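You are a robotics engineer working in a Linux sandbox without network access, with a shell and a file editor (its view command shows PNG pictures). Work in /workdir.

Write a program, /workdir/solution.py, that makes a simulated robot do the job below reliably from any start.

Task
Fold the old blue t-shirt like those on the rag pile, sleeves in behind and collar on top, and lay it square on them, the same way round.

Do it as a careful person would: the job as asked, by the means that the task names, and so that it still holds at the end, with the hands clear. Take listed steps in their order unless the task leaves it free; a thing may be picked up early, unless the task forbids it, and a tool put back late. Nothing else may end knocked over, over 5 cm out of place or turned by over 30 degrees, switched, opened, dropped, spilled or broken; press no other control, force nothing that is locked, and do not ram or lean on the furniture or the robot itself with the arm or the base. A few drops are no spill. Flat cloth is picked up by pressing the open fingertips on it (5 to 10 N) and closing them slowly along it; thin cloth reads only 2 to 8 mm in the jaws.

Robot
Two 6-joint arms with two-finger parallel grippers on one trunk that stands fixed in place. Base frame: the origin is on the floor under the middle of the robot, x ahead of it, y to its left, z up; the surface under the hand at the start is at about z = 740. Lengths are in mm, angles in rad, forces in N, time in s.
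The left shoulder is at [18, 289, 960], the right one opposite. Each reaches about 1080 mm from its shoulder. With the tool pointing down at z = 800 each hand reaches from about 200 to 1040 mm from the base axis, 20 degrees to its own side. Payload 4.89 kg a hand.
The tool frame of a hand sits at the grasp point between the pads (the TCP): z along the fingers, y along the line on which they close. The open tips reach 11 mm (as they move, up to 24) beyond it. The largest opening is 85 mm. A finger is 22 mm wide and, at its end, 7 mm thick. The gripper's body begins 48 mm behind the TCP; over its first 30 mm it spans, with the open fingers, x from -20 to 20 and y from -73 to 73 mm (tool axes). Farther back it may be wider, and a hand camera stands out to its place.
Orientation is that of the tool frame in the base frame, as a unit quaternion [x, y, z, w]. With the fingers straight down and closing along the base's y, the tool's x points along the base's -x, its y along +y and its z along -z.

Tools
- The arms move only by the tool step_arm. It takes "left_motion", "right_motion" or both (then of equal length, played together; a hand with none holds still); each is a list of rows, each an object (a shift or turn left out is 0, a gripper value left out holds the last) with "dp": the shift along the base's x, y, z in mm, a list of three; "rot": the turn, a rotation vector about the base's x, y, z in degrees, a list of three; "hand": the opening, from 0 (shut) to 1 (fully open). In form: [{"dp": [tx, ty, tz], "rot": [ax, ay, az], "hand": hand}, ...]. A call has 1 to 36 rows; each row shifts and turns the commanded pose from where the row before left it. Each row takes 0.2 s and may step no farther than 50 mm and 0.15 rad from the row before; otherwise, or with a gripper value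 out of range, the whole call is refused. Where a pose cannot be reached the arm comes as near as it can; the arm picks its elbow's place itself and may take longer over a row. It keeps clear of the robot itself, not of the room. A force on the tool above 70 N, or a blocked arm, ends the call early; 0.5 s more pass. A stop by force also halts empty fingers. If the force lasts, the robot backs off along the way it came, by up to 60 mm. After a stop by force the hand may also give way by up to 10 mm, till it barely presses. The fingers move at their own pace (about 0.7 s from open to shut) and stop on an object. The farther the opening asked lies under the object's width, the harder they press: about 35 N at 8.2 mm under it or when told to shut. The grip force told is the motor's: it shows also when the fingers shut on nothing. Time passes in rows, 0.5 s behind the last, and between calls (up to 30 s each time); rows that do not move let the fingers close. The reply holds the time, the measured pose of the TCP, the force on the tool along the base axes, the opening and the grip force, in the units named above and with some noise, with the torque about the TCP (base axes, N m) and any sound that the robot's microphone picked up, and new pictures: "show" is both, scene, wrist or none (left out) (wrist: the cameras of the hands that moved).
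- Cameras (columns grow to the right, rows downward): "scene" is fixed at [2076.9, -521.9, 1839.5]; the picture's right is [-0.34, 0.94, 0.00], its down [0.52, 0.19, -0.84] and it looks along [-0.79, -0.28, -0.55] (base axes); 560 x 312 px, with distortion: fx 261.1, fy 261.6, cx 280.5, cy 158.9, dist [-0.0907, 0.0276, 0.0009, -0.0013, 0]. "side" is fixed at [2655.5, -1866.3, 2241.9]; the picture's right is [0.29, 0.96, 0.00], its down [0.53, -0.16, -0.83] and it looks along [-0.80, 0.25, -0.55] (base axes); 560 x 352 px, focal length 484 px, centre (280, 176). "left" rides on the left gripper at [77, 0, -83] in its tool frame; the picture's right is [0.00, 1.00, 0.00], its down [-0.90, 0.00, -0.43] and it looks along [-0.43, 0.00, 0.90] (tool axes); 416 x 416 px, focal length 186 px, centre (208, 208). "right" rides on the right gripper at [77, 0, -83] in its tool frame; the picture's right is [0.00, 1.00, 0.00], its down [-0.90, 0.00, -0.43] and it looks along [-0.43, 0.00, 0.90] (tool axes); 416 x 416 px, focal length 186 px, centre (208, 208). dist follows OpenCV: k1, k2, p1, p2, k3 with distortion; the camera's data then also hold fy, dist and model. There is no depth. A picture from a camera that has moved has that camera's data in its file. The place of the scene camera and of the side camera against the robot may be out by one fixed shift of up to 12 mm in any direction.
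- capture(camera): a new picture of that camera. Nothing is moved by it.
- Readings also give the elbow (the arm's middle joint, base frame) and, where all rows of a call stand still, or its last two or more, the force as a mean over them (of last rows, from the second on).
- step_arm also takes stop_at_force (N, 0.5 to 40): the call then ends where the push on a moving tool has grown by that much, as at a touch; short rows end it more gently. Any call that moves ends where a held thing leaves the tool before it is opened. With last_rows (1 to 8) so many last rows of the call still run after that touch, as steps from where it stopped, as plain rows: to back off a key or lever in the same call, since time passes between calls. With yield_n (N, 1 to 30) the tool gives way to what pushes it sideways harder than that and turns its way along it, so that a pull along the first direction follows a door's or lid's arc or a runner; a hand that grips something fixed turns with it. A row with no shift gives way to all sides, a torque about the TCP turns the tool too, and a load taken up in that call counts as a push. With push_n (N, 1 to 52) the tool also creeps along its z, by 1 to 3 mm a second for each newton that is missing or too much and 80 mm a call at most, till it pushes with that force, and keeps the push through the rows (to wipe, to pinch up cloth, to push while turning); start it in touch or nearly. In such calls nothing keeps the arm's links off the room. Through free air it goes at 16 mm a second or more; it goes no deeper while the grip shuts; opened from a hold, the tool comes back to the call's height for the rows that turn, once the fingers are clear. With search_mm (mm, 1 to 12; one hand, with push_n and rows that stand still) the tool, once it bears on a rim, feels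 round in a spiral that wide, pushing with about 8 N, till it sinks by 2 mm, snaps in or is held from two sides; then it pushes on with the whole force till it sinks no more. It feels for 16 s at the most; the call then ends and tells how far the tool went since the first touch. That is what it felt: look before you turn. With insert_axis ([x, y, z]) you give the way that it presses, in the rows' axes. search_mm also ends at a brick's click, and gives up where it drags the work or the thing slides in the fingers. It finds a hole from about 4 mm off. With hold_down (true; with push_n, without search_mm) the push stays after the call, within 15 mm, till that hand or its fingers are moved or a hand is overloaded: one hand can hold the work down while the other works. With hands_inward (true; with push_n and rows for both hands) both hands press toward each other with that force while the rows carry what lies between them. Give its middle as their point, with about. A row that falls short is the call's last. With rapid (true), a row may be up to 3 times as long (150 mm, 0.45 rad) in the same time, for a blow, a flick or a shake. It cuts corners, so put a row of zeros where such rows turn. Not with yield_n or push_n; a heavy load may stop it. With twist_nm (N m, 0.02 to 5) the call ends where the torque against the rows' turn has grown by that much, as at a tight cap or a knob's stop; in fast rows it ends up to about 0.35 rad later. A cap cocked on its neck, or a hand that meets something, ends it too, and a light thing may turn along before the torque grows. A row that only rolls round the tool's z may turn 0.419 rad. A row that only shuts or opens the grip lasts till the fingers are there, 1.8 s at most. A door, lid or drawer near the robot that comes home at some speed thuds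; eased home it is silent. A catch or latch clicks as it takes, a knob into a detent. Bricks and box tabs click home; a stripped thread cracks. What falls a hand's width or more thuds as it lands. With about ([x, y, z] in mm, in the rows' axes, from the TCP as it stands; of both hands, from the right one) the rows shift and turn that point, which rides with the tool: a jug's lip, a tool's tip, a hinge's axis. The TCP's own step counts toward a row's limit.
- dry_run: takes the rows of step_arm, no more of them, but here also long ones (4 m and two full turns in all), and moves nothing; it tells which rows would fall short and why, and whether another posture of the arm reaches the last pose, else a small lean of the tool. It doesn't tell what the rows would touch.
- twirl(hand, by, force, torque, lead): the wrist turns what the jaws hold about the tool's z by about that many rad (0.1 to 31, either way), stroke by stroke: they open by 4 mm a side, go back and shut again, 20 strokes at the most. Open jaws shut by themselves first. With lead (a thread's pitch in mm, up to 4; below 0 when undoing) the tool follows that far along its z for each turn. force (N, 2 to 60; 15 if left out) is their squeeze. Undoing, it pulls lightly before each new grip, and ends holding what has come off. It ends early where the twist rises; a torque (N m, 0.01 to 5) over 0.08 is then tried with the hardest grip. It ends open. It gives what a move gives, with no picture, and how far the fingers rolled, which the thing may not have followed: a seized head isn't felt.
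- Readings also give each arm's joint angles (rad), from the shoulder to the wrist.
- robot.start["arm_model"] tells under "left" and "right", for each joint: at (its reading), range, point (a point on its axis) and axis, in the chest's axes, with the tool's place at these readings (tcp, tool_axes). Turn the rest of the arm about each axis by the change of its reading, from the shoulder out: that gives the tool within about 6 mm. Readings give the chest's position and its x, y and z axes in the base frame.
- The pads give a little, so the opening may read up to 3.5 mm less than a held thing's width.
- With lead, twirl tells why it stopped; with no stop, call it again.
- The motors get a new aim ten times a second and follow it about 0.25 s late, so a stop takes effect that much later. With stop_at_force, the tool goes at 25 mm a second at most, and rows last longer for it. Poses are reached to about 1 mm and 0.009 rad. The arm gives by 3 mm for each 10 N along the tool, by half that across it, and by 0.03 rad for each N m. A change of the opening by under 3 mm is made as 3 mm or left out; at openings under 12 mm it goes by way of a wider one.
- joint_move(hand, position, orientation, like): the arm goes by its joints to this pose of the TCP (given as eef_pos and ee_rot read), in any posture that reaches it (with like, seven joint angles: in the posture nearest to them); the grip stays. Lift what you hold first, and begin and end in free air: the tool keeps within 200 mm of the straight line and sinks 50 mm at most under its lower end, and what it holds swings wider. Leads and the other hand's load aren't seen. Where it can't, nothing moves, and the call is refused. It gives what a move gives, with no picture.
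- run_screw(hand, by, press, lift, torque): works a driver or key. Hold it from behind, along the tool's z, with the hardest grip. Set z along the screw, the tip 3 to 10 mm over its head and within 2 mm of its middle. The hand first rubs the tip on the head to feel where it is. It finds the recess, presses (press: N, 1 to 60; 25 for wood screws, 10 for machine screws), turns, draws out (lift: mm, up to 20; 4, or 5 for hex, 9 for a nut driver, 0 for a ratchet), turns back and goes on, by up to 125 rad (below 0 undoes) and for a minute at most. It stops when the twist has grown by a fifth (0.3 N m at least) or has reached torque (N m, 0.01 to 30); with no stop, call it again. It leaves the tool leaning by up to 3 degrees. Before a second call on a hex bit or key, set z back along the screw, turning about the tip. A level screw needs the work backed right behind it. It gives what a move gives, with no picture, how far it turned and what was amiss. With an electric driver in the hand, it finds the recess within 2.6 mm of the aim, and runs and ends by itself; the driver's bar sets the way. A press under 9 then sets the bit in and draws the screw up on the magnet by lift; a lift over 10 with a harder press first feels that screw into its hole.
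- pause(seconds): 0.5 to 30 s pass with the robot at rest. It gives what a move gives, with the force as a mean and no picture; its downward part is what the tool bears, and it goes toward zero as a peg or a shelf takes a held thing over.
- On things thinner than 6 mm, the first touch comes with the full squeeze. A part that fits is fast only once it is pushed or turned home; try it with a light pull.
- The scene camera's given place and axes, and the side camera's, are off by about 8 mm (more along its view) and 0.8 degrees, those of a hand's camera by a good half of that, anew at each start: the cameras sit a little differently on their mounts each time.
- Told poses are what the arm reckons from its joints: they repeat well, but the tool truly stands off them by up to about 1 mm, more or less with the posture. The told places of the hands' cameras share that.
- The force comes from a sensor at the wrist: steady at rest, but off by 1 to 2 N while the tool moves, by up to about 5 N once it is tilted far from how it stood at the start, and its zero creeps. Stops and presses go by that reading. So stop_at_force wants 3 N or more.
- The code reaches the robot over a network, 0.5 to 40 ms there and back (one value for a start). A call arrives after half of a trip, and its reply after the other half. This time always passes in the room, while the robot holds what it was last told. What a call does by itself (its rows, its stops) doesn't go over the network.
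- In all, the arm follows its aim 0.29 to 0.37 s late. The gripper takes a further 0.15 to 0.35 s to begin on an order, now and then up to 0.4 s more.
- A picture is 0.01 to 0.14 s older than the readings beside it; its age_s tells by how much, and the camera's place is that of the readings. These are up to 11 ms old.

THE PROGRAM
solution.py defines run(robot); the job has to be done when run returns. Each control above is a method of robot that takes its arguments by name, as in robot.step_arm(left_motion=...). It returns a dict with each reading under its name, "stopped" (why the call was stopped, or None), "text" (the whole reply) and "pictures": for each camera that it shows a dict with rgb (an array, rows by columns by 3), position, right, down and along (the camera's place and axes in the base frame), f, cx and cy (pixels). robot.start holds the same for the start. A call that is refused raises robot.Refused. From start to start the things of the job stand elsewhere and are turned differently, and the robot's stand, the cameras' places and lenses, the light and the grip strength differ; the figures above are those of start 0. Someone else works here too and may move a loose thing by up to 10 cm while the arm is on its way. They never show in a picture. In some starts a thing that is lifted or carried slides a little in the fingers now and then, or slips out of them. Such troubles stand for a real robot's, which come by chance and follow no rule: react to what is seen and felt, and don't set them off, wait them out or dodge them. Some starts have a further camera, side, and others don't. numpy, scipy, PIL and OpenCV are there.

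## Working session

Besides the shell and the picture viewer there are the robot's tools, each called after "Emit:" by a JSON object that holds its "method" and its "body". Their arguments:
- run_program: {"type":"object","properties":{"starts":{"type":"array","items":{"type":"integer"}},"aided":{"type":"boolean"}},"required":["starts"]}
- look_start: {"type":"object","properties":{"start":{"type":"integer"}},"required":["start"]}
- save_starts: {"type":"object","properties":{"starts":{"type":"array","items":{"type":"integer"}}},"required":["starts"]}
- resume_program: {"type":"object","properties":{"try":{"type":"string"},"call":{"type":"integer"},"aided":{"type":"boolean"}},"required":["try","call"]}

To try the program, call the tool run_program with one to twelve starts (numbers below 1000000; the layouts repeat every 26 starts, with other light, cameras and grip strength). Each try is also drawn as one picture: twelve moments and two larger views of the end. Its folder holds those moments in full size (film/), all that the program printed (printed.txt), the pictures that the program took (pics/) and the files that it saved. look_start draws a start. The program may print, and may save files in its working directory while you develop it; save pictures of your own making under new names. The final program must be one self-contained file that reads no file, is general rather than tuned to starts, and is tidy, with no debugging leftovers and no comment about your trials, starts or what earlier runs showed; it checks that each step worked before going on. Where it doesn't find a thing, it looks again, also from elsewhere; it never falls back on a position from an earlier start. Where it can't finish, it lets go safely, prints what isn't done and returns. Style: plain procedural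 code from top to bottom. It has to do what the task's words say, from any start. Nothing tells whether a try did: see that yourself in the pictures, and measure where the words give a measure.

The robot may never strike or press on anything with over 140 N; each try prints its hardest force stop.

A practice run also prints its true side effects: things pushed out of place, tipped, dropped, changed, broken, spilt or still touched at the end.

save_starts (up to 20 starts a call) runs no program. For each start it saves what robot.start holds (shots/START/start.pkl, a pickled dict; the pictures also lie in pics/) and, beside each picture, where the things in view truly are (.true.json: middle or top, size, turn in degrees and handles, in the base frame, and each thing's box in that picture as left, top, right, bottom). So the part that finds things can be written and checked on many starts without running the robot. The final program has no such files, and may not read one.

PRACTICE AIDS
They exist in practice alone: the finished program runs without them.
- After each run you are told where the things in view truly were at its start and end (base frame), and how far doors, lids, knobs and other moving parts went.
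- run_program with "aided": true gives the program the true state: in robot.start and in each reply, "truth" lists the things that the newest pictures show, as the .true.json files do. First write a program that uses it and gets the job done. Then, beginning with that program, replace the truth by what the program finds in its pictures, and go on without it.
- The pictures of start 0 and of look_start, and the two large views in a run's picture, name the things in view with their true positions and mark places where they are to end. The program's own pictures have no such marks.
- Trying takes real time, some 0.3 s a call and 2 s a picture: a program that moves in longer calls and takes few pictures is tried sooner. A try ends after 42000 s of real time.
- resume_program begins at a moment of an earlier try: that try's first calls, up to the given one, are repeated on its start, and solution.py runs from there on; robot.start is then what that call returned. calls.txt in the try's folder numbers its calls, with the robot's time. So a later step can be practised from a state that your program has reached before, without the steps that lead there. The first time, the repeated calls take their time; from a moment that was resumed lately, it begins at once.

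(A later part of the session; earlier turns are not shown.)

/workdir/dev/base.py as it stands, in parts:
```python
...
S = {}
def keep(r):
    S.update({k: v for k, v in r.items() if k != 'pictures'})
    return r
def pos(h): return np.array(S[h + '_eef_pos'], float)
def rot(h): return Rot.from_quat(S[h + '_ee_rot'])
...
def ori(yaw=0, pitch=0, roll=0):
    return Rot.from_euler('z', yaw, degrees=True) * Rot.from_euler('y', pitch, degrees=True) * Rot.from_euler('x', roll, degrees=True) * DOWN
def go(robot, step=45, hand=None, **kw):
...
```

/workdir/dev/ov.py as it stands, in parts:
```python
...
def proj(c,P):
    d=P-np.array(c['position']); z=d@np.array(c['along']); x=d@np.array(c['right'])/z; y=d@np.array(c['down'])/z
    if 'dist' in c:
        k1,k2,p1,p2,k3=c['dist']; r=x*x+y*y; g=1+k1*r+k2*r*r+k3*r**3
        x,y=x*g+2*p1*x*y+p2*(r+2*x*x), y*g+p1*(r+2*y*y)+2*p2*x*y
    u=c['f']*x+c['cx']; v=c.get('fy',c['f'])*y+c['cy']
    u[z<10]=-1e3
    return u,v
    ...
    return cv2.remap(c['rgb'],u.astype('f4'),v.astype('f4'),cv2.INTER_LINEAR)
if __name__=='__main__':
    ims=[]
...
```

View /workdir/runs/003_start0/film.png

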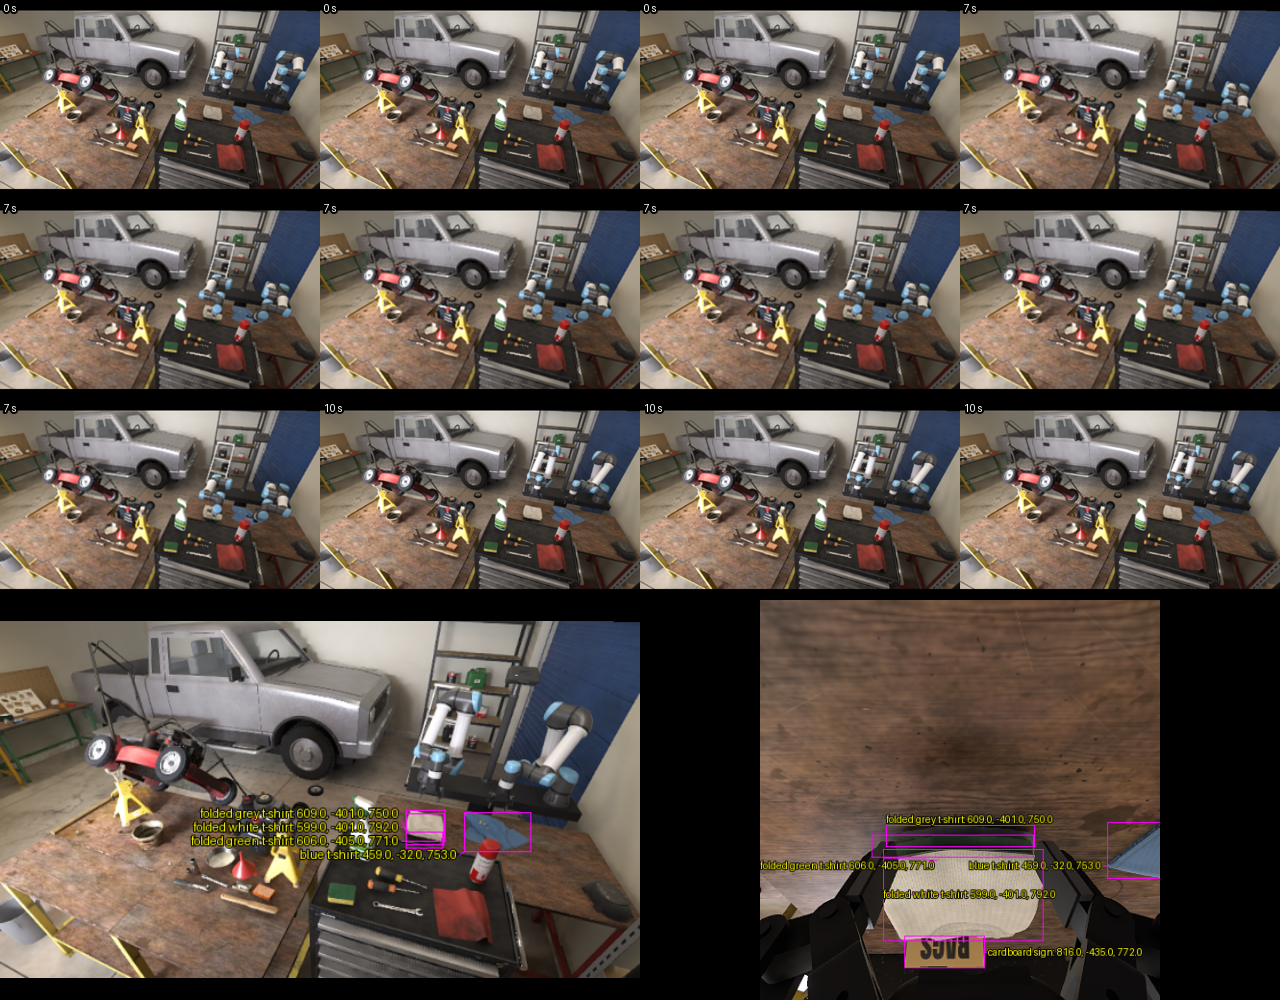

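```bash
cd /workdir; cat > dev/mont.py <<'E'
import sys, cv2, numpy as np, glob
def mont(files,out,cols=4,scale=1.0):
    ims=[]
    for f in files:
        im=cv2.imread(f); im=cv2.resize(im,None,fx=scale,fy=scale,interpolation=cv2.INTER_CUBIC if scale>1 else cv2.INTER_AREA)
        cv2.putText(im,'/'.join(f.split('/')[-1:])[:-4],(3,14),0,0.5,(0,255,255),1); ims.append(im)
    H=max(i.shape[0] for i in ims); W=max(i.shape[1] for i in ims)
    rows=(len(ims)+cols-1)//cols
    M=np.zeros((rows*H,min(cols,len(ims))*W,3),'u1')
    for k,i in enumerate(ims): M[k//cols*H:k//cols*H+i.shape[0],k%cols*W:k%cols*W+i.shape[1]]=i
    cv2.imwrite(out,M)
if __name__=='__main__':
    mont(sys.argv[4:],sys.argv[1],int(sys.argv[2]),float(sys.argv[3]))
E
python3 dev/mont.py dev/m.png 3 1.4 runs/003_start0/pics/0{02,05,09,12}_left.png runs/003_start0/pics/0{06,10}_right.png
```

```text
(no output)
```

View /workdir/dev/m.png

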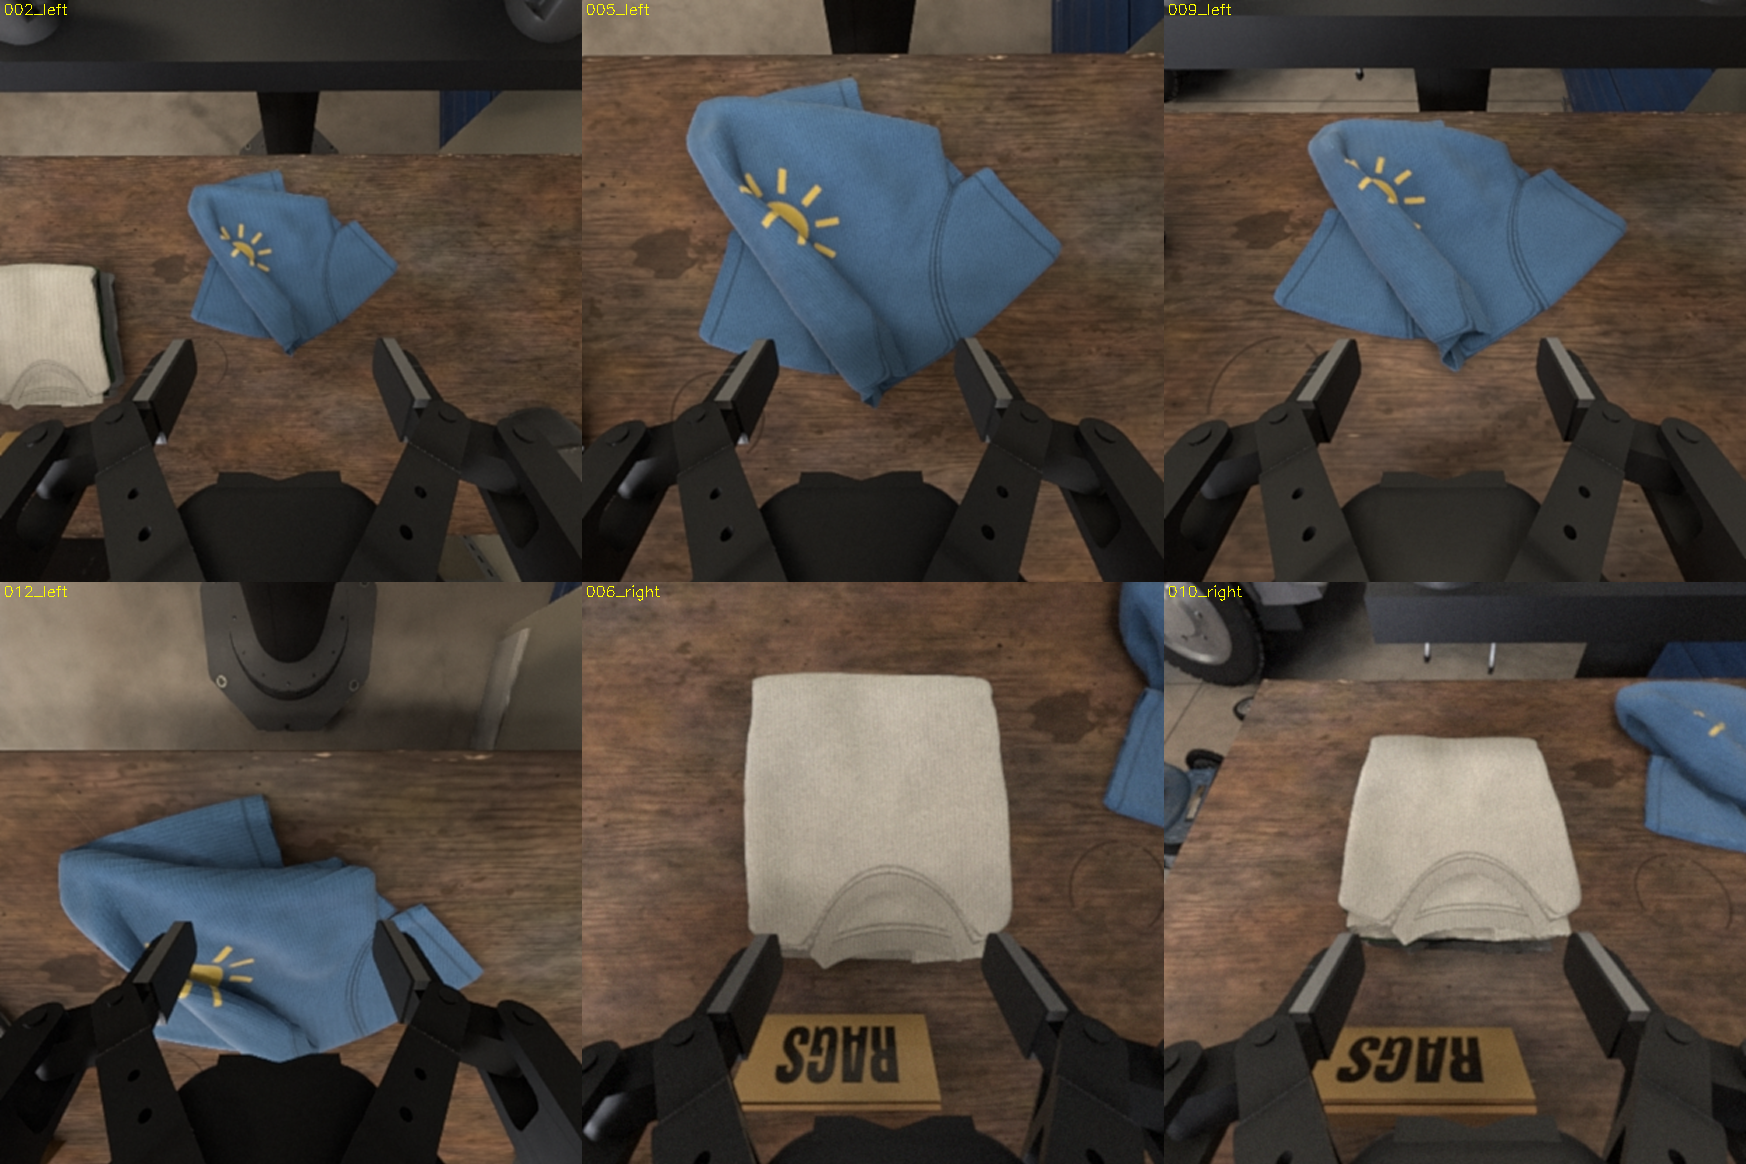

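```bash
cd /workdir; cat > dev/orth.py <<'E'
import sys, json, numpy as np, cv2
sys.path.insert(0,'/workdir/dev')
from ov import proj
def load(f):
    c=json.load(open(f[:-4]+'.json')); c['rgb']=cv2.imread(f); return c
def ortho(c,z,x0,x1,y0,y1,res=1.0,grid=True):
    # picture as the hand camera sees it: rows = +x, columns = +y
    X,Y=np.meshgrid(np.arange(x0,x1,res),np.arange(y0,y1,res),indexing='ij')
    u,v=proj(c,np.stack([X,Y,0*X+z],-1).astype(float))
    im=cv2.remap(c['rgb'],u.astype('f4'),v.astype('f4'),cv2.INTER_CUBIC)
    if grid:
        o=im.copy()
        for x in range(int(np.ceil(x0/100))*100,int(x1),100):
            r=int((x-x0)/res); cv2.line(o,(0,r),(im.shape[1],r),(255,255,255),1); cv2.putText(im,str(x),(2,r-2),0,0.4,(0,255,255),1);cv2.putText(o,str(x),(2,r-2),0,0.4,(0,255,255),1)
        for y in range(int(np.ceil(y0/100))*100,int(y1),100):
            r=int((y-y0)/res); cv2.line(o,(r,0),(r,im.shape[0]),(255,255,255),1); cv2.putText(im,str(y),(r+2,12),0,0.4,(0,255,255),1);cv2.putText(o,str(y),(r+2,12),0,0.4,(0,255,255),1)
        im=cv2.addWeighted(im,0.75,o,0.25,0)
    return im
if __name__=='__main__':
    z,x0,x1,y0,y1,res=map(float,sys.argv[1].split(','))
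    cols=int(sys.argv[2])
    ims=[]
    for f in sys.argv[3:]:
        im=ortho(load(f),z,x0,x1,y0,y1,res); cv2.putText(im,f.split('/')[1]+' '+f.split('/')[-1][:-4],(30,im.shape[0]-6),0,0.5,(0,255,255),1); ims.append(im)
    cols=min(cols,len(ims))
    while len(ims)%cols: ims.append(ims[0]*0)
    cv2.imwrite('/workdir/dev/m.png',np.vstack([np.hstack(ims[i:i+cols]) for i in range(0,len(ims),cols)]))
E
python3 dev/orth.py 742,100,1200,-900,1000,2.5 2 runs/003_start0/pics/002_left.png runs/003_start0/pics/003_right.png shots/7/pics/000_left.png shots/7/pics/000_right.png shots/2/pics/000_left.png shots/2/pics/000_right.png; cp dev/m.png dev/m2.png;  python3 dev/orth.py 745,250,700,-230,250,0.6 2 runs/003_start0/pics/005_left.png runs/003_start0/pics/009_left.png
```

```text
(no output)
```

View /workdir/dev/m2.png

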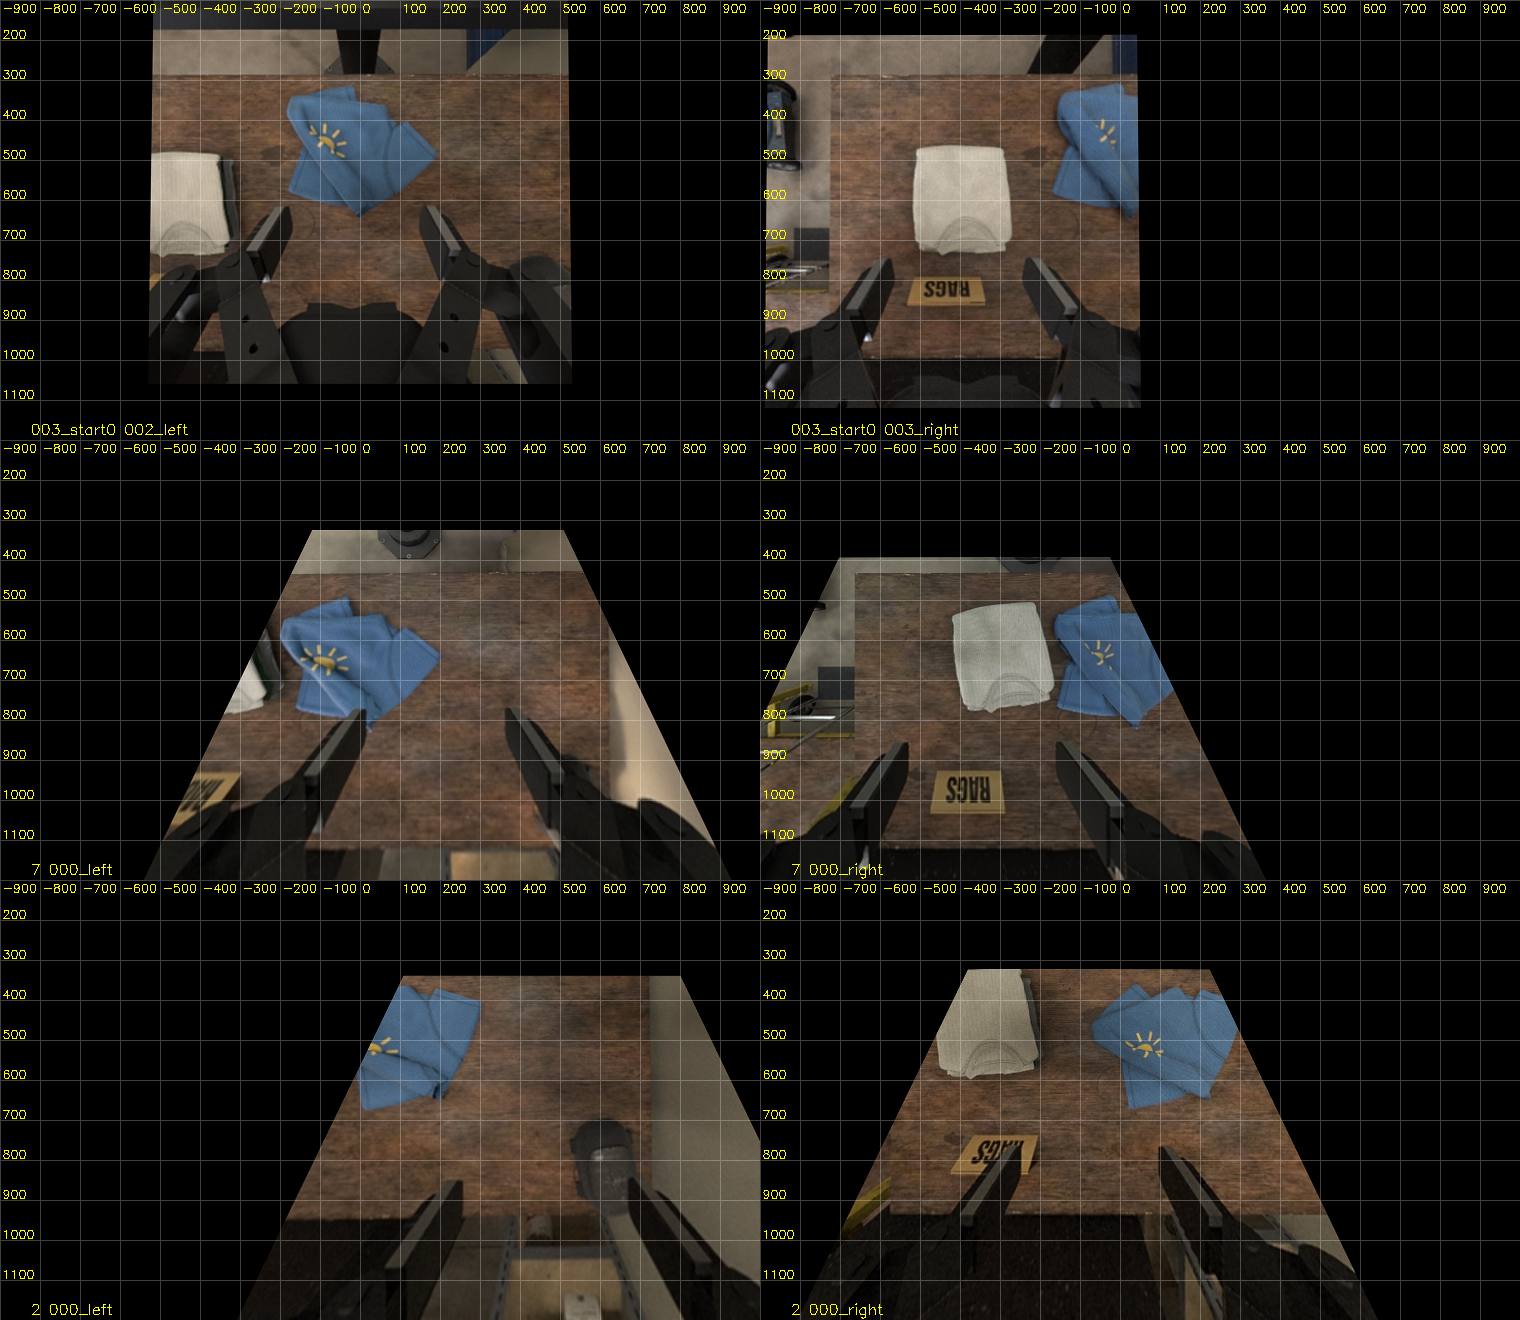

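View /workdir/dev/m.png

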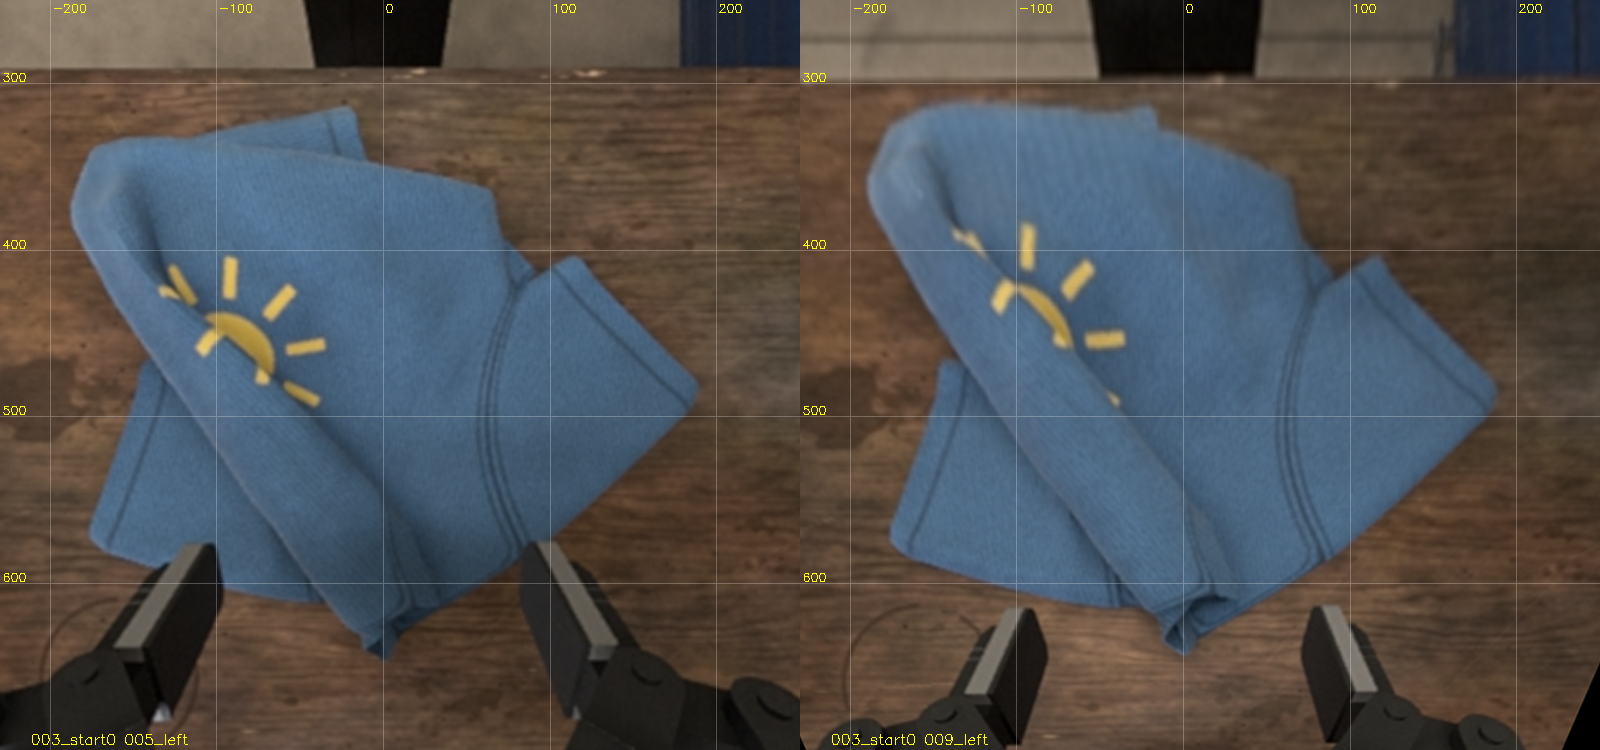

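```bash
cd /workdir; cat >> dev/base.py <<'E'
T0=[time.time()]
def log(tag):
    print(f"[{tag}] t={S['clock']:.1f} real={time.time()-T0[0]:.0f}", *[f"{h[0]}: p={S[h+'_eef_pos']} F={S[h+'_force']} gap={S[h+'_finger_gap']} g={S[h+'_grip_force']}" for h in ('left','right')], 'stopped=',S.get('stopped'))
    for l in S['text'].split('\n'):
        if not l.startswith(('clock','left_','right_','chest','left joints','right joints','truth')): print('    ',l[:300])
def truth(r):
    for t in r.get('truth',{}).get('things',[]) if isinstance(r.get('truth'),dict) else r.get('truth',[]):
        if t['name'].startswith('blue'): print('    TRUE',{k:v for k,v in t.items() if k not in('box','name')})
def cap(robot,*cams):
    for c in cams:
        r=robot.capture(camera=c)
    truth(r)
    return r
E
cat dev/base.py > solution.py; cat >> solution.py <<'E'
def run(robot):
    keep(robot.start)
    L=np.array([560,85]);R=np.array([585,-75])
    r=go(robot,left=([*L,800],ori(-40)),right=([*R,800],ori(10)),hand=0.5); log('above')
    cap(robot,'left','right')
    r=go(robot,left=([*L,770],ori(-40)),right=([*R,770],ori(10))); log('near')
    keep(robot.step_arm(left_motion=[{}]*6,right_motion=[{}]*6,push_n=7)); log('press')
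    cap(robot,'left','right')
    rows=[{'hand':float(g)} for g in np.linspace(0.45,0,10)]+[{}]*2
    keep(robot.step_arm(left_motion=rows,right_motion=rows,push_n=7)); log('closed')
    cap(robot,'left','right')
    r=go(robot,step=20,left=([*L,800],ori(-40)),right=([*R,800],ori(10))); log('up')
    cap(robot,'left','right')
    r=go(robot,step=30,left=([560,200,1000],ori(0)),right=([560,-80,1000],ori(0))); log('up')
    cap(robot,'left','right','scene','side')
    r=go(robot,step=30,left=([560,250,1250],ori(0)),right=([560,-50,1250],ori(0))); log('up')
    cap(robot,'left','right','scene','side')
E
```

```text
(no output)
```

Emit:
{"method": "run_program", "body": {"starts": [0], "aided": true}}

```text
start 0: the program ran to its end; ended at 20 s after 23 calls; force stops 0; side effects: old tee is still touched; picture: runs/004_start0/film.png
truly, at the start (base frame, mm): blue t-shirt middle [459.0, -32.0, 753.0], its own corners (two of the hem, then the upper outer ends) [[409.0, 99.0, 742.0], [415.0, -74.0, 741.0], [581.0, -168.0, 741.0], [494.0, 194.0, 742.0]], the middle of its top edge [606.0, 17.0, 758.0], 44% lying open; folded white t-shirt middle [599.0, -401.0, 792.0], turned -88.0 degrees; folded green t-shirt middle [606.0, -405.0, 771.0], turned -87.0 degrees; folded grey t-shirt middle [609.0, -401.0, 750.0], turned -90.0 degrees; cardboard sign middle [816.0, -435.0, 772.0], turned -90.0 degrees
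truly, at the end (base frame, mm): blue t-shirt middle [542.0, 101.0, 1074.0], its own corners (two of the hem, then the upper outer ends) [[490.0, 257.0, 826.0], [550.0, -78.0, 841.0], [567.0, -49.0, 1156.0], [544.0, 306.0, 1150.0]], the middle of its top edge [615.0, 119.0, 1177.0], 20% lying open
p=43.3 g=0.0 r: p=[584.8, -75.6, 770.4] F=[0.0, -0.3, 1.3] gap=42.9 g=0.0 stopped= None
[press] t=5.5 real=69 l: p=[560.8, 84.2, 764.4] F=[-0.5, 0.5, 7.2] gap=42.9 g=1.1 r: p=[585.0, -75.4, 765.3] F=[-1.3, -0.8, 6.9] gap=42.9 g=0.6 stopped= None
    TRUE {'centre': [460.0, -33.0, 752.0], 'corners': [[309.0, -17.0, 743.0], [572.0, -177.0, 742.0], [644.0, 3.0, 753.0], [483.0, 199.0, 743.0]], 'top_z': 790.0, 'own_corners': [[409.0, 99.0, 742.0], [415.0, -74.0, 741.0], [581.0, -168.0, 741.0], [494.0, 194.0, 742.0]], 'lies_open': 0.44, 'neck': [610.0, 8.0, 760.0]}
[closed] t=13.7 real=312 l: p=[560.3, 84.0, 766.8] F=[-1.1, -1.5, 6.6] gap=4.1 g=12.1 r: p=[585.1, -75.0, 767.0] F=[-1.3, -0.7, 7.2] gap=3.7 g=12.9 stopped= None
    TRUE {'centre': [466.0, -29.0, 753.0], 'corners': [[309.0, -17.0, 743.0], [392.0, -168.0, 761.0], [649.0, 10.0, 743.0], [499.0, 199.0, 742.0]], 'top_z': 790.0, 'own_corners': [[411.0, 101.0, 742.0], [416.0, -73.0, 742.0], [592.0, -148.0, 741.0], [510.0, 193.0, 741.0]], 'lies_open': 0.43, 'neck': [622.0, 1.0, 750.0]}
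[up] t=14.7 real=340 l: p=[560.3, 85.8, 796.2] F=[0.1, -0.5, 0.0] gap=4.1 g=12.3 r: p=[585.4, -75.3, 798.2] F=[-0.7, 0.0, 0.1] gap=3.7 g=12.5 stopped= None
    TRUE {'centre': [467.0, -27.0, 756.0], 'corners': [[309.0, -17.0, 743.0], [398.0, -166.0, 762.0], [652.0, 20.0, 747.0], [508.0, 194.0, 742.0]], 'top_z': 790.0, 'own_corners': [[411.0, 101.0, 742.0], [416.0, -73.0, 742.0], [597.0, -140.0, 743.0], [519.0, 188.0, 742.0]], 'lies_open': 0.43, 'neck': [624.0, 11.0, 749.0]}
[up] t=17.0 real=396 l: p=[560.0, 200.7, 1000.5] F=[-0.3, -0.5, 0.2] gap=4.1 g=12.0 r: p=[559.1, -80.3, 998.9] F=[-0.9, 0.1, 0.8] gap=3.7 g=13.0 stopped= None
    TRUE {'centre': [505.0, 47.0, 854.0], 'corners': [[340.0, -31.0, 747.0], [552.0, -139.0, 903.0], [621.0, 140.0, 914.0], [537.0, 252.0, 900.0]], 'top_z': 991.0, 'own_corners': [[411.0, 155.0, 742.0], [456.0, -10.0, 742.0], [564.0, -86.0, 905.0], [537.0, 252.0, 900.0]], 'lies_open': 0.36, 'neck': [618.0, 79.0, 916.0]}
[up] t=19.5 real=448 l: p=[560.0, 249.0, 1249.7] F=[0.3, -0.3, -0.4] gap=4.1 g=12.7 r: p=[559.9, -49.9, 1250.2] F=[-0.4, 0.6, 0.2] gap=3.7 g=13.0 stopped= None
    TRUE {'centre': [542.0, 101.0, 1074.0], 'corners': [[490.0, 257.0, 826.0], [554.0, -96.0, 1128.0], [574.0, -93.0, 1154.0], [544.0, 306.0, 1150.0]], 'top_z': 1237.0, 'own_corners': [[490.0, 257.0, 826.0], [550.0, -78.0, 841.0], [567.0, -49.0, 1156.0], [544.0, 306.0, 1150.0]], 'lies_open': 0.2, 'neck': [615.0, 119.0, 1177.0]}
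```

```bash
cd /workdir; cat runs/004_start0/calls.txt; head -5 runs/004_start0/printed.txt; ls runs/004_start0/pics/*.png; python3 dev/mont.py dev/m.png 4 1.0 $(ls runs/004_start0/pics/*{left,right}.png | grep -v 000_ | sort)
```

```text
1 2.2 s step_arm
2 2.2 s capture
3 2.2 s capture
4 3.1 s step_arm
5 5.5 s step_arm
6 5.5 s capture
7 5.5 s capture
8 13.7 s step_arm
9 13.7 s capture
10 13.7 s capture
11 14.7 s step_arm
12 14.7 s capture
13 14.7 s capture
14 17.0 s step_arm
15 17.0 s capture
16 17.1 s capture
17 17.1 s capture
18 17.1 s capture
19 19.5 s step_arm
20 19.5 s capture
21 19.5 s capture
22 19.5 s capture
23 19.5 s capture
[above] t=2.2 real=5 l: p=[559.8, 85.3, 799.7] F=[0.3, -0.3, 0.6] gap=43.3 g=0.0 r: p=[585.1, -74.1, 799.5] F=[-0.6, 0.2, 0.6] gap=42.9 g=0.1 stopped= None
    TRUE {'centre': [459.0, -32.0, 753.0], 'corners': [[311.0, -29.0, 744.0], [572.0, -177.0, 742.0], [644.0, 6.0, 754.0], [482.0, 199.0, 743.0]], 'top_z': 791.0, 'own_corners': [[409.0, 99.0, 742.0], [415.0, -74.0, 741.0], [581.0, -168.0, 741.0], [494.0, 194.0, 742.0]], 'lies_open': 0.44, 'neck': [606.0, 17.0, 758.0]}
[near] t=3.1 real=15 l: p=[560.2, 84.5, 770.2] F=[0.4, -0.2, 0.0] gap=43.3 g=0.0 r: p=[584.8, -75.6, 770.4] F=[0.0, -0.3, 1.3] gap=42.9 g=0.0 stopped= None
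[press] t=5.5 real=69 l: p=[560.8, 84.2, 764.4] F=[-0.5, 0.5, 7.2] gap=42.9 g=1.1 r: p=[585.0, -75.4, 765.3] F=[-1.3, -0.8, 6.9] gap=42.9 g=0.6 stopped= None
    TRUE {'centre': [460.0, -33.0, 752.0], 'corners': [[309.0, -17.0, 743.0], [572.0, -177.0, 742.0], [644.0, 3.0, 753.0], [483.0, 199.0, 743.0]], 'top_z': 790.0, 'own_corners': [[409.0, 99.0, 742.0], [415.0, -74.0, 741.0], [581.0, -168.0, 741.0], [494.0, 194.0, 742.0]], 'lies_open': 0.44, 'neck': [610.0, 8.0, 760.0]}
runs/004_start0/pics/000_left.png
runs/004_start0/pics/000_right.png
runs/004_start0/pics/000_scene.png
runs/004_start0/pics/000_side.png
runs/004_start0/pics/002_left.png
runs/004_start0/pics/003_right.png
runs/004_start0/pics/007_left.png
runs/004_start0/pics/008_right.png
runs/004_start0/pics/011_left.png
runs/004_start0/pics/012_right.png
runs/004_start0/pics/014_left.png
runs/004_start0/pics/015_right.png
runs/004_start0/pics/017_left.png
runs/004_start0/pics/018_right.png
runs/004_start0/pics/019_scene.png
runs/004_start0/pics/020_side.png
runs/004_start0/pics/022_left.png
runs/004_start0/pics/023_right.png
runs/004_start0/pics/024_scene.png
runs/004_start0/pics/025_side.png
```

View /workdir/dev/m.png

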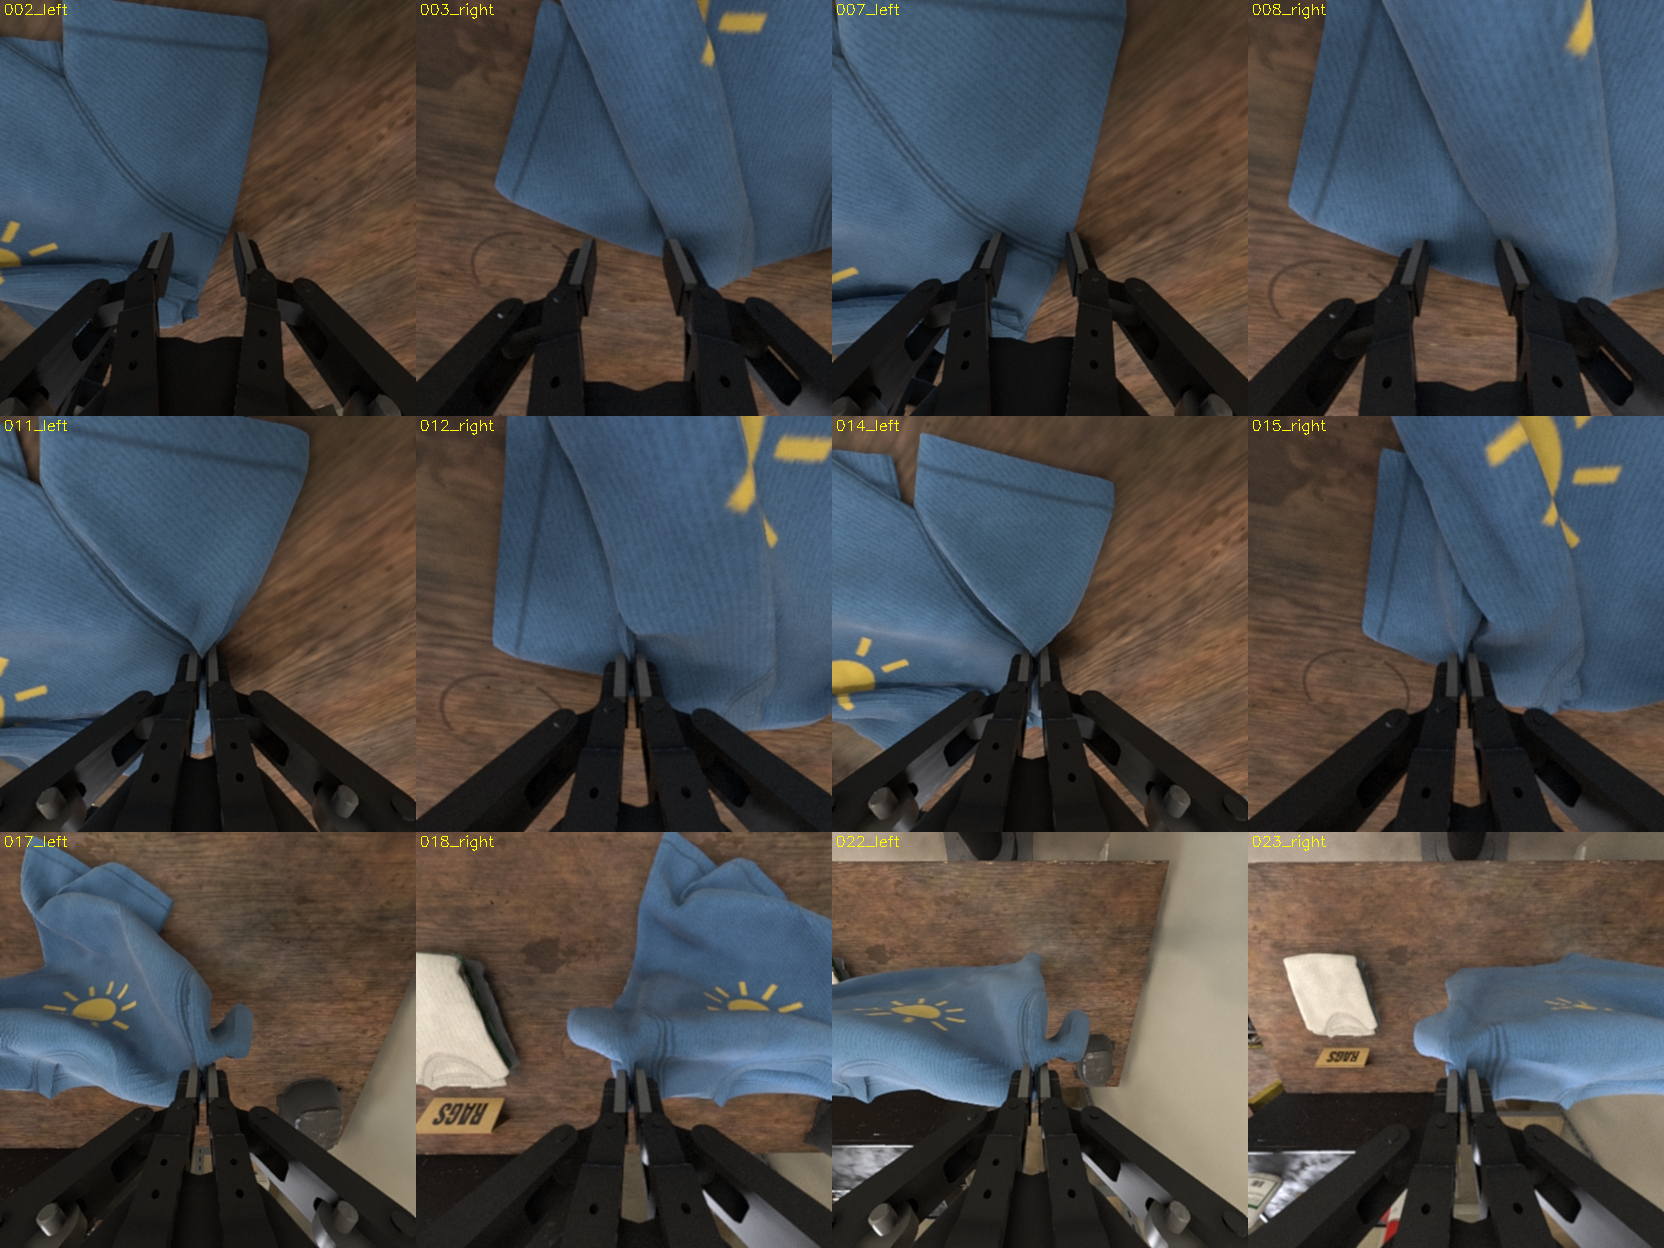

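View /workdir/runs/004_start0/film.png

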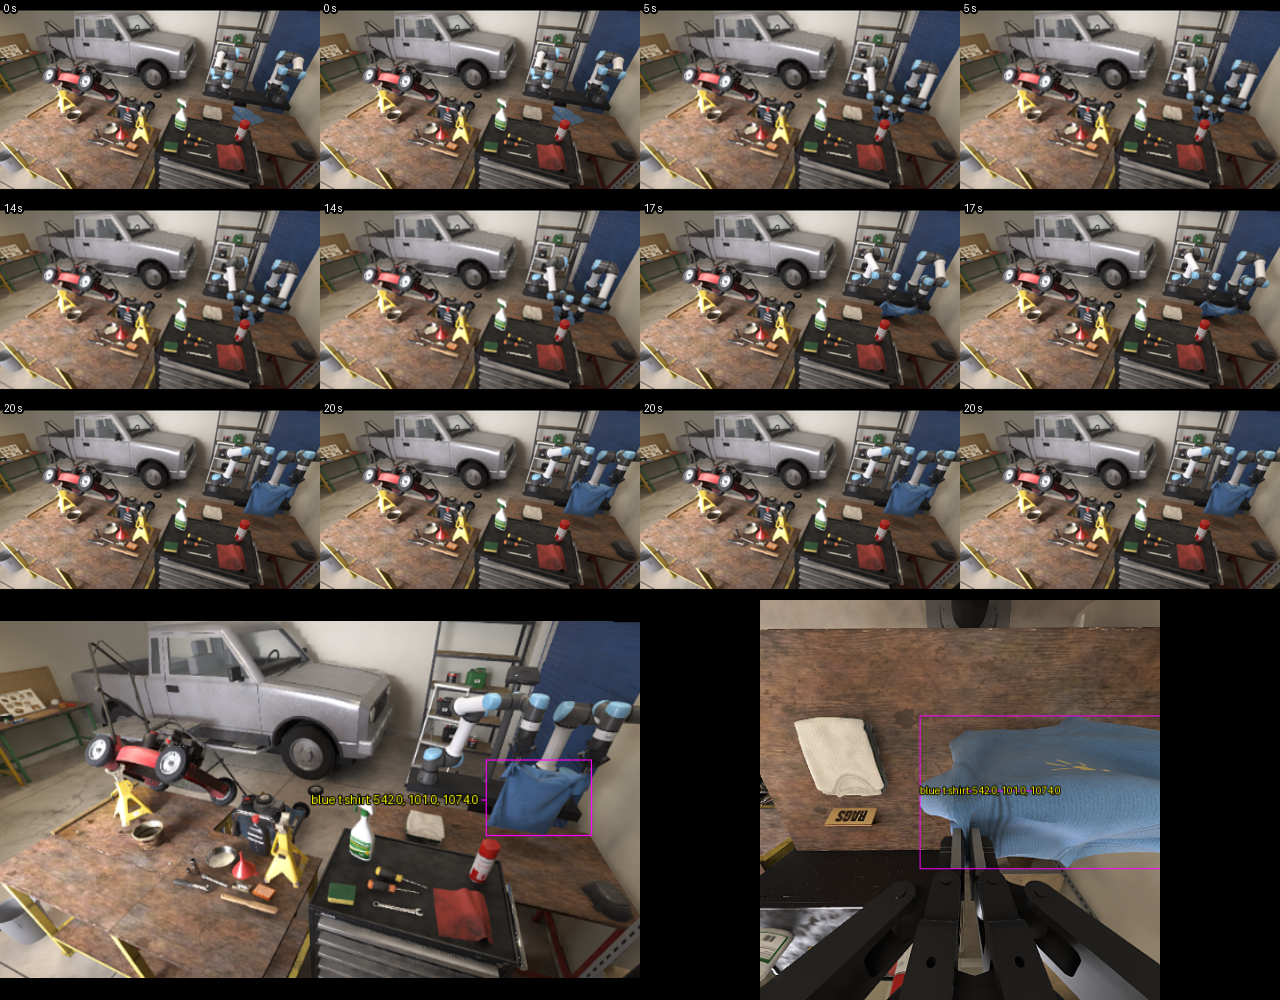

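```bash
cd /workdir; cat >> dev/base.py <<'E'
def path(robot, step=40, **kw):
    """kw: left=[(p,R[,hand]),...], right=[...]; waypoints played in as few calls as possible"""
    T = {h: kw.pop(h) for h in ('left', 'right') if h in kw}
    cur = {h: (pos(h), rot(h)) for h in T}
    rows = {h: [] for h in T}
    for i in range(len(next(iter(T.values())))):
        D = {h: (np.array(T[h][i][0], float) - cur[h][0], (T[h][i][1] * cur[h][1].inv()).as_rotvec()) for h in T}
        n = max([1] + [int(np.ceil(max(np.linalg.norm(a) / step, np.linalg.norm(b) / 0.145))) for a, b in D.values()])
        for h, (a, b) in D.items():
            row = {'dp': (a / n).tolist(), 'rot': np.degrees(b / n).tolist()}
            if len(T[h][i]) > 2: row['hand'] = T[h][i][2]
            rows[h] += [row] * n
            cur[h] = (np.array(T[h][i][0], float), T[h][i][1])
    n = len(next(iter(rows.values())))
    for k in range(0, n, 36):
        r = keep(robot.step_arm(**{h + '_motion': rows[h][k:k + 36] for h in T}, **kw))
    return r
E
cat dev/base.py > solution.py; cat >> solution.py <<'E'
def run(robot):
    keep(robot.start if 'left_eef_pos' in robot.start else robot.step_arm(left_motion=[{}]))
    yc=50;w=168
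    def both(x,z,p,w=w,**k): return dict(left=([x,yc+w,z],ori(0,p)),right=([x,yc-w,z],ori(0,p)))
    r=go(robot,step=30,**both(860,1210,-55)); log('far')
    cap(robot,'left','right','side')
    P=[both(850,1150,-55),both(620,930,-55),both(430,800,-50),both(370,775,-45)]
    path(robot,step=35,left=[p['left'] for p in P],right=[p['right'] for p in P]);log('laid')
    cap(robot,'left','right')
    keep(robot.step_arm(left_motion=[{'hand':0.5}],right_motion=[{'hand':0.5}]));log('open')
    path(robot,step=45,left=[([330,yc+w,815],ori(0,-45)),([680,yc,1130],ori(0,20),1)],right=[([330,yc-w,815],ori(0,-45)),([500,-400,1050],ori(0,0),1)]);log('look')
    cap(robot,'left')
E
```

```text
(no output)
```

Emit:
{"method": "resume_program", "body": {"try": "004_start0", "call": 19, "aided": true}}

```text
start 0: the program ran to its end; ended at 30 s after 10 calls; force stops 0; side effects: none; picture: runs/005_start0/film.png
truly, at the start (base frame, mm): blue t-shirt middle [459.0, -32.0, 753.0], its own corners (two of the hem, then the upper outer ends) [[409.0, 99.0, 742.0], [415.0, -74.0, 741.0], [581.0, -168.0, 741.0], [494.0, 194.0, 742.0]], the middle of its top edge [606.0, 17.0, 758.0], 44% lying open; folded white t-shirt middle [599.0, -401.0, 792.0], turned -88.0 degrees; folded green t-shirt middle [606.0, -405.0, 771.0], turned -87.0 degrees; folded grey t-shirt middle [609.0, -401.0, 750.0], turned -90.0 degrees; cardboard sign middle [816.0, -435.0, 772.0], turned -90.0 degrees
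truly, at the end (base frame, mm): blue t-shirt middle [532.0, 48.0, 746.0], its own corners (two of the hem, then the upper outer ends) [[789.0, 188.0, 742.0], [742.0, -115.0, 742.0], [444.0, -152.0, 764.0], [472.0, 259.0, 750.0]], the middle of its top edge [463.0, 63.0, 746.0], 78% lying open; folded white t-shirt middle [599.0, -401.0, 792.0], turned -88.0 degrees; folded green t-shirt middle [606.0, -405.0, 771.0], turned -87.0 degrees; folded grey t-shirt middle [609.0, -401.0, 750.0], turned -90.0 degrees
[far] t=22.3 real=430 l: p=[860.1, 218.3, 1210.0] F=[-0.1, -0.5, 1.7] gap=4.1 g=11.8 r: p=[860.2, -117.5, 1211.0] F=[-0.5, 3.5, 0.0] gap=3.7 g=12.1 stopped= None
    TRUE {'centre': [889.0, 58.0, 1041.0], 'corners': [[855.0, 271.0, 1097.0], [875.0, -149.0, 1075.0], [938.0, -137.0, 1139.0], [898.0, 241.0, 1077.0]], 'top_z': 1246.0, 'own_corners': [[908.0, 195.0, 782.0], [897.0, -113.0, 793.0], [936.0, -137.0, 1151.0], [855.0, 271.0, 1097.0]], 'lies_open': 0.14, 'neck': [918.0, 71.0, 1230.0]}
[laid] t=27.3 real=500 l: p=[402.5, 217.9, 788.8] F=[-0.2, -1.4, 1.4] gap=4.1 g=11.8 r: p=[369.8, -118.0, 774.8] F=[1.3, 4.4, 2.3] gap=3.7 g=12.7 stopped= None
     left hand out of reach, approached as far as the arm can: row 21 (row 21: the arm would meet the robot's body; short by 33.0 mm and 0.035 rad)
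    TRUE {'centre': [532.0, 49.0, 749.0], 'corners': [[367.0, -122.0, 746.0], [759.0, -128.0, 745.0], [791.0, 197.0, 746.0], [427.0, 267.0, 757.0]], 'top_z': 812.0, 'own_corners': [[789.0, 188.0, 742.0], [742.0, -115.0, 742.0], [443.0, -142.0, 765.0], [474.0, 259.0, 749.0]], 'lies_open': 0.77, 'neck': [448.0, 67.0, 796.0]}
[open] t=28.8 real=520 l: p=[402.8, 218.3, 788.3] F=[1.1, 1.3, 1.9] gap=42.9 g=0.0 r: p=[370.1, -118.9, 774.9] F=[0.5, 1.4, 1.2] gap=42.5 g=0.1 stopped= None
[look] t=29.6 real=529 l: p=[402.9, 218.4, 788.3] F=[0.6, 0.9, 1.8] gap=42.9 g=0.0 r: p=[350.5, -118.2, 794.5] F=[0.4, 0.8, 0.7] gap=42.5 g=0.0 stopped= None
     left hand out of reach, approached as far as the arm can: row 1 (row 1: the arm would meet the robot's body; short by 39.0 mm and 0.035 rad)
    TRUE {'centre': [532.0, 48.0, 746.0], 'corners': [[377.0, -126.0, 748.0], [759.0, -128.0, 745.0], [791.0, 197.0, 746.0], [415.0, 261.0, 762.0]], 'top_z': 776.0, 'own_corners': [[789.0, 188.0, 742.0], [742.0, -115.0, 742.0], [444.0, -152.0, 764.0], [472.0, 259.0, 750.0]], 'lies_open': 0.78, 'neck': [463.0, 63.0, 746.0]}
```

```bash
cd /workdir; cat runs/005_start0/calls.txt | tail -12;  ls runs/005_start0/pics/*.png; python3 dev/mont.py dev/m.png 3 1.0 $(ls runs/005_start0/pics/*.png | grep -v 000_ | sort) runs/005_start0/film/11*
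```

```text
18 17.1 s capture
19 19.5 s step_arm
20 22.3 s step_arm
21 22.3 s capture
22 22.3 s capture
23 22.3 s capture
24 27.3 s step_arm
25 27.3 s capture
26 27.4 s capture
27 28.8 s step_arm
28 29.6 s step_arm
29 29.6 s capture
runs/005_start0/pics/025_left.png
runs/005_start0/pics/026_right.png
runs/005_start0/pics/027_side.png
runs/005_start0/pics/030_left.png
runs/005_start0/pics/031_right.png
runs/005_start0/pics/034_left.png
```

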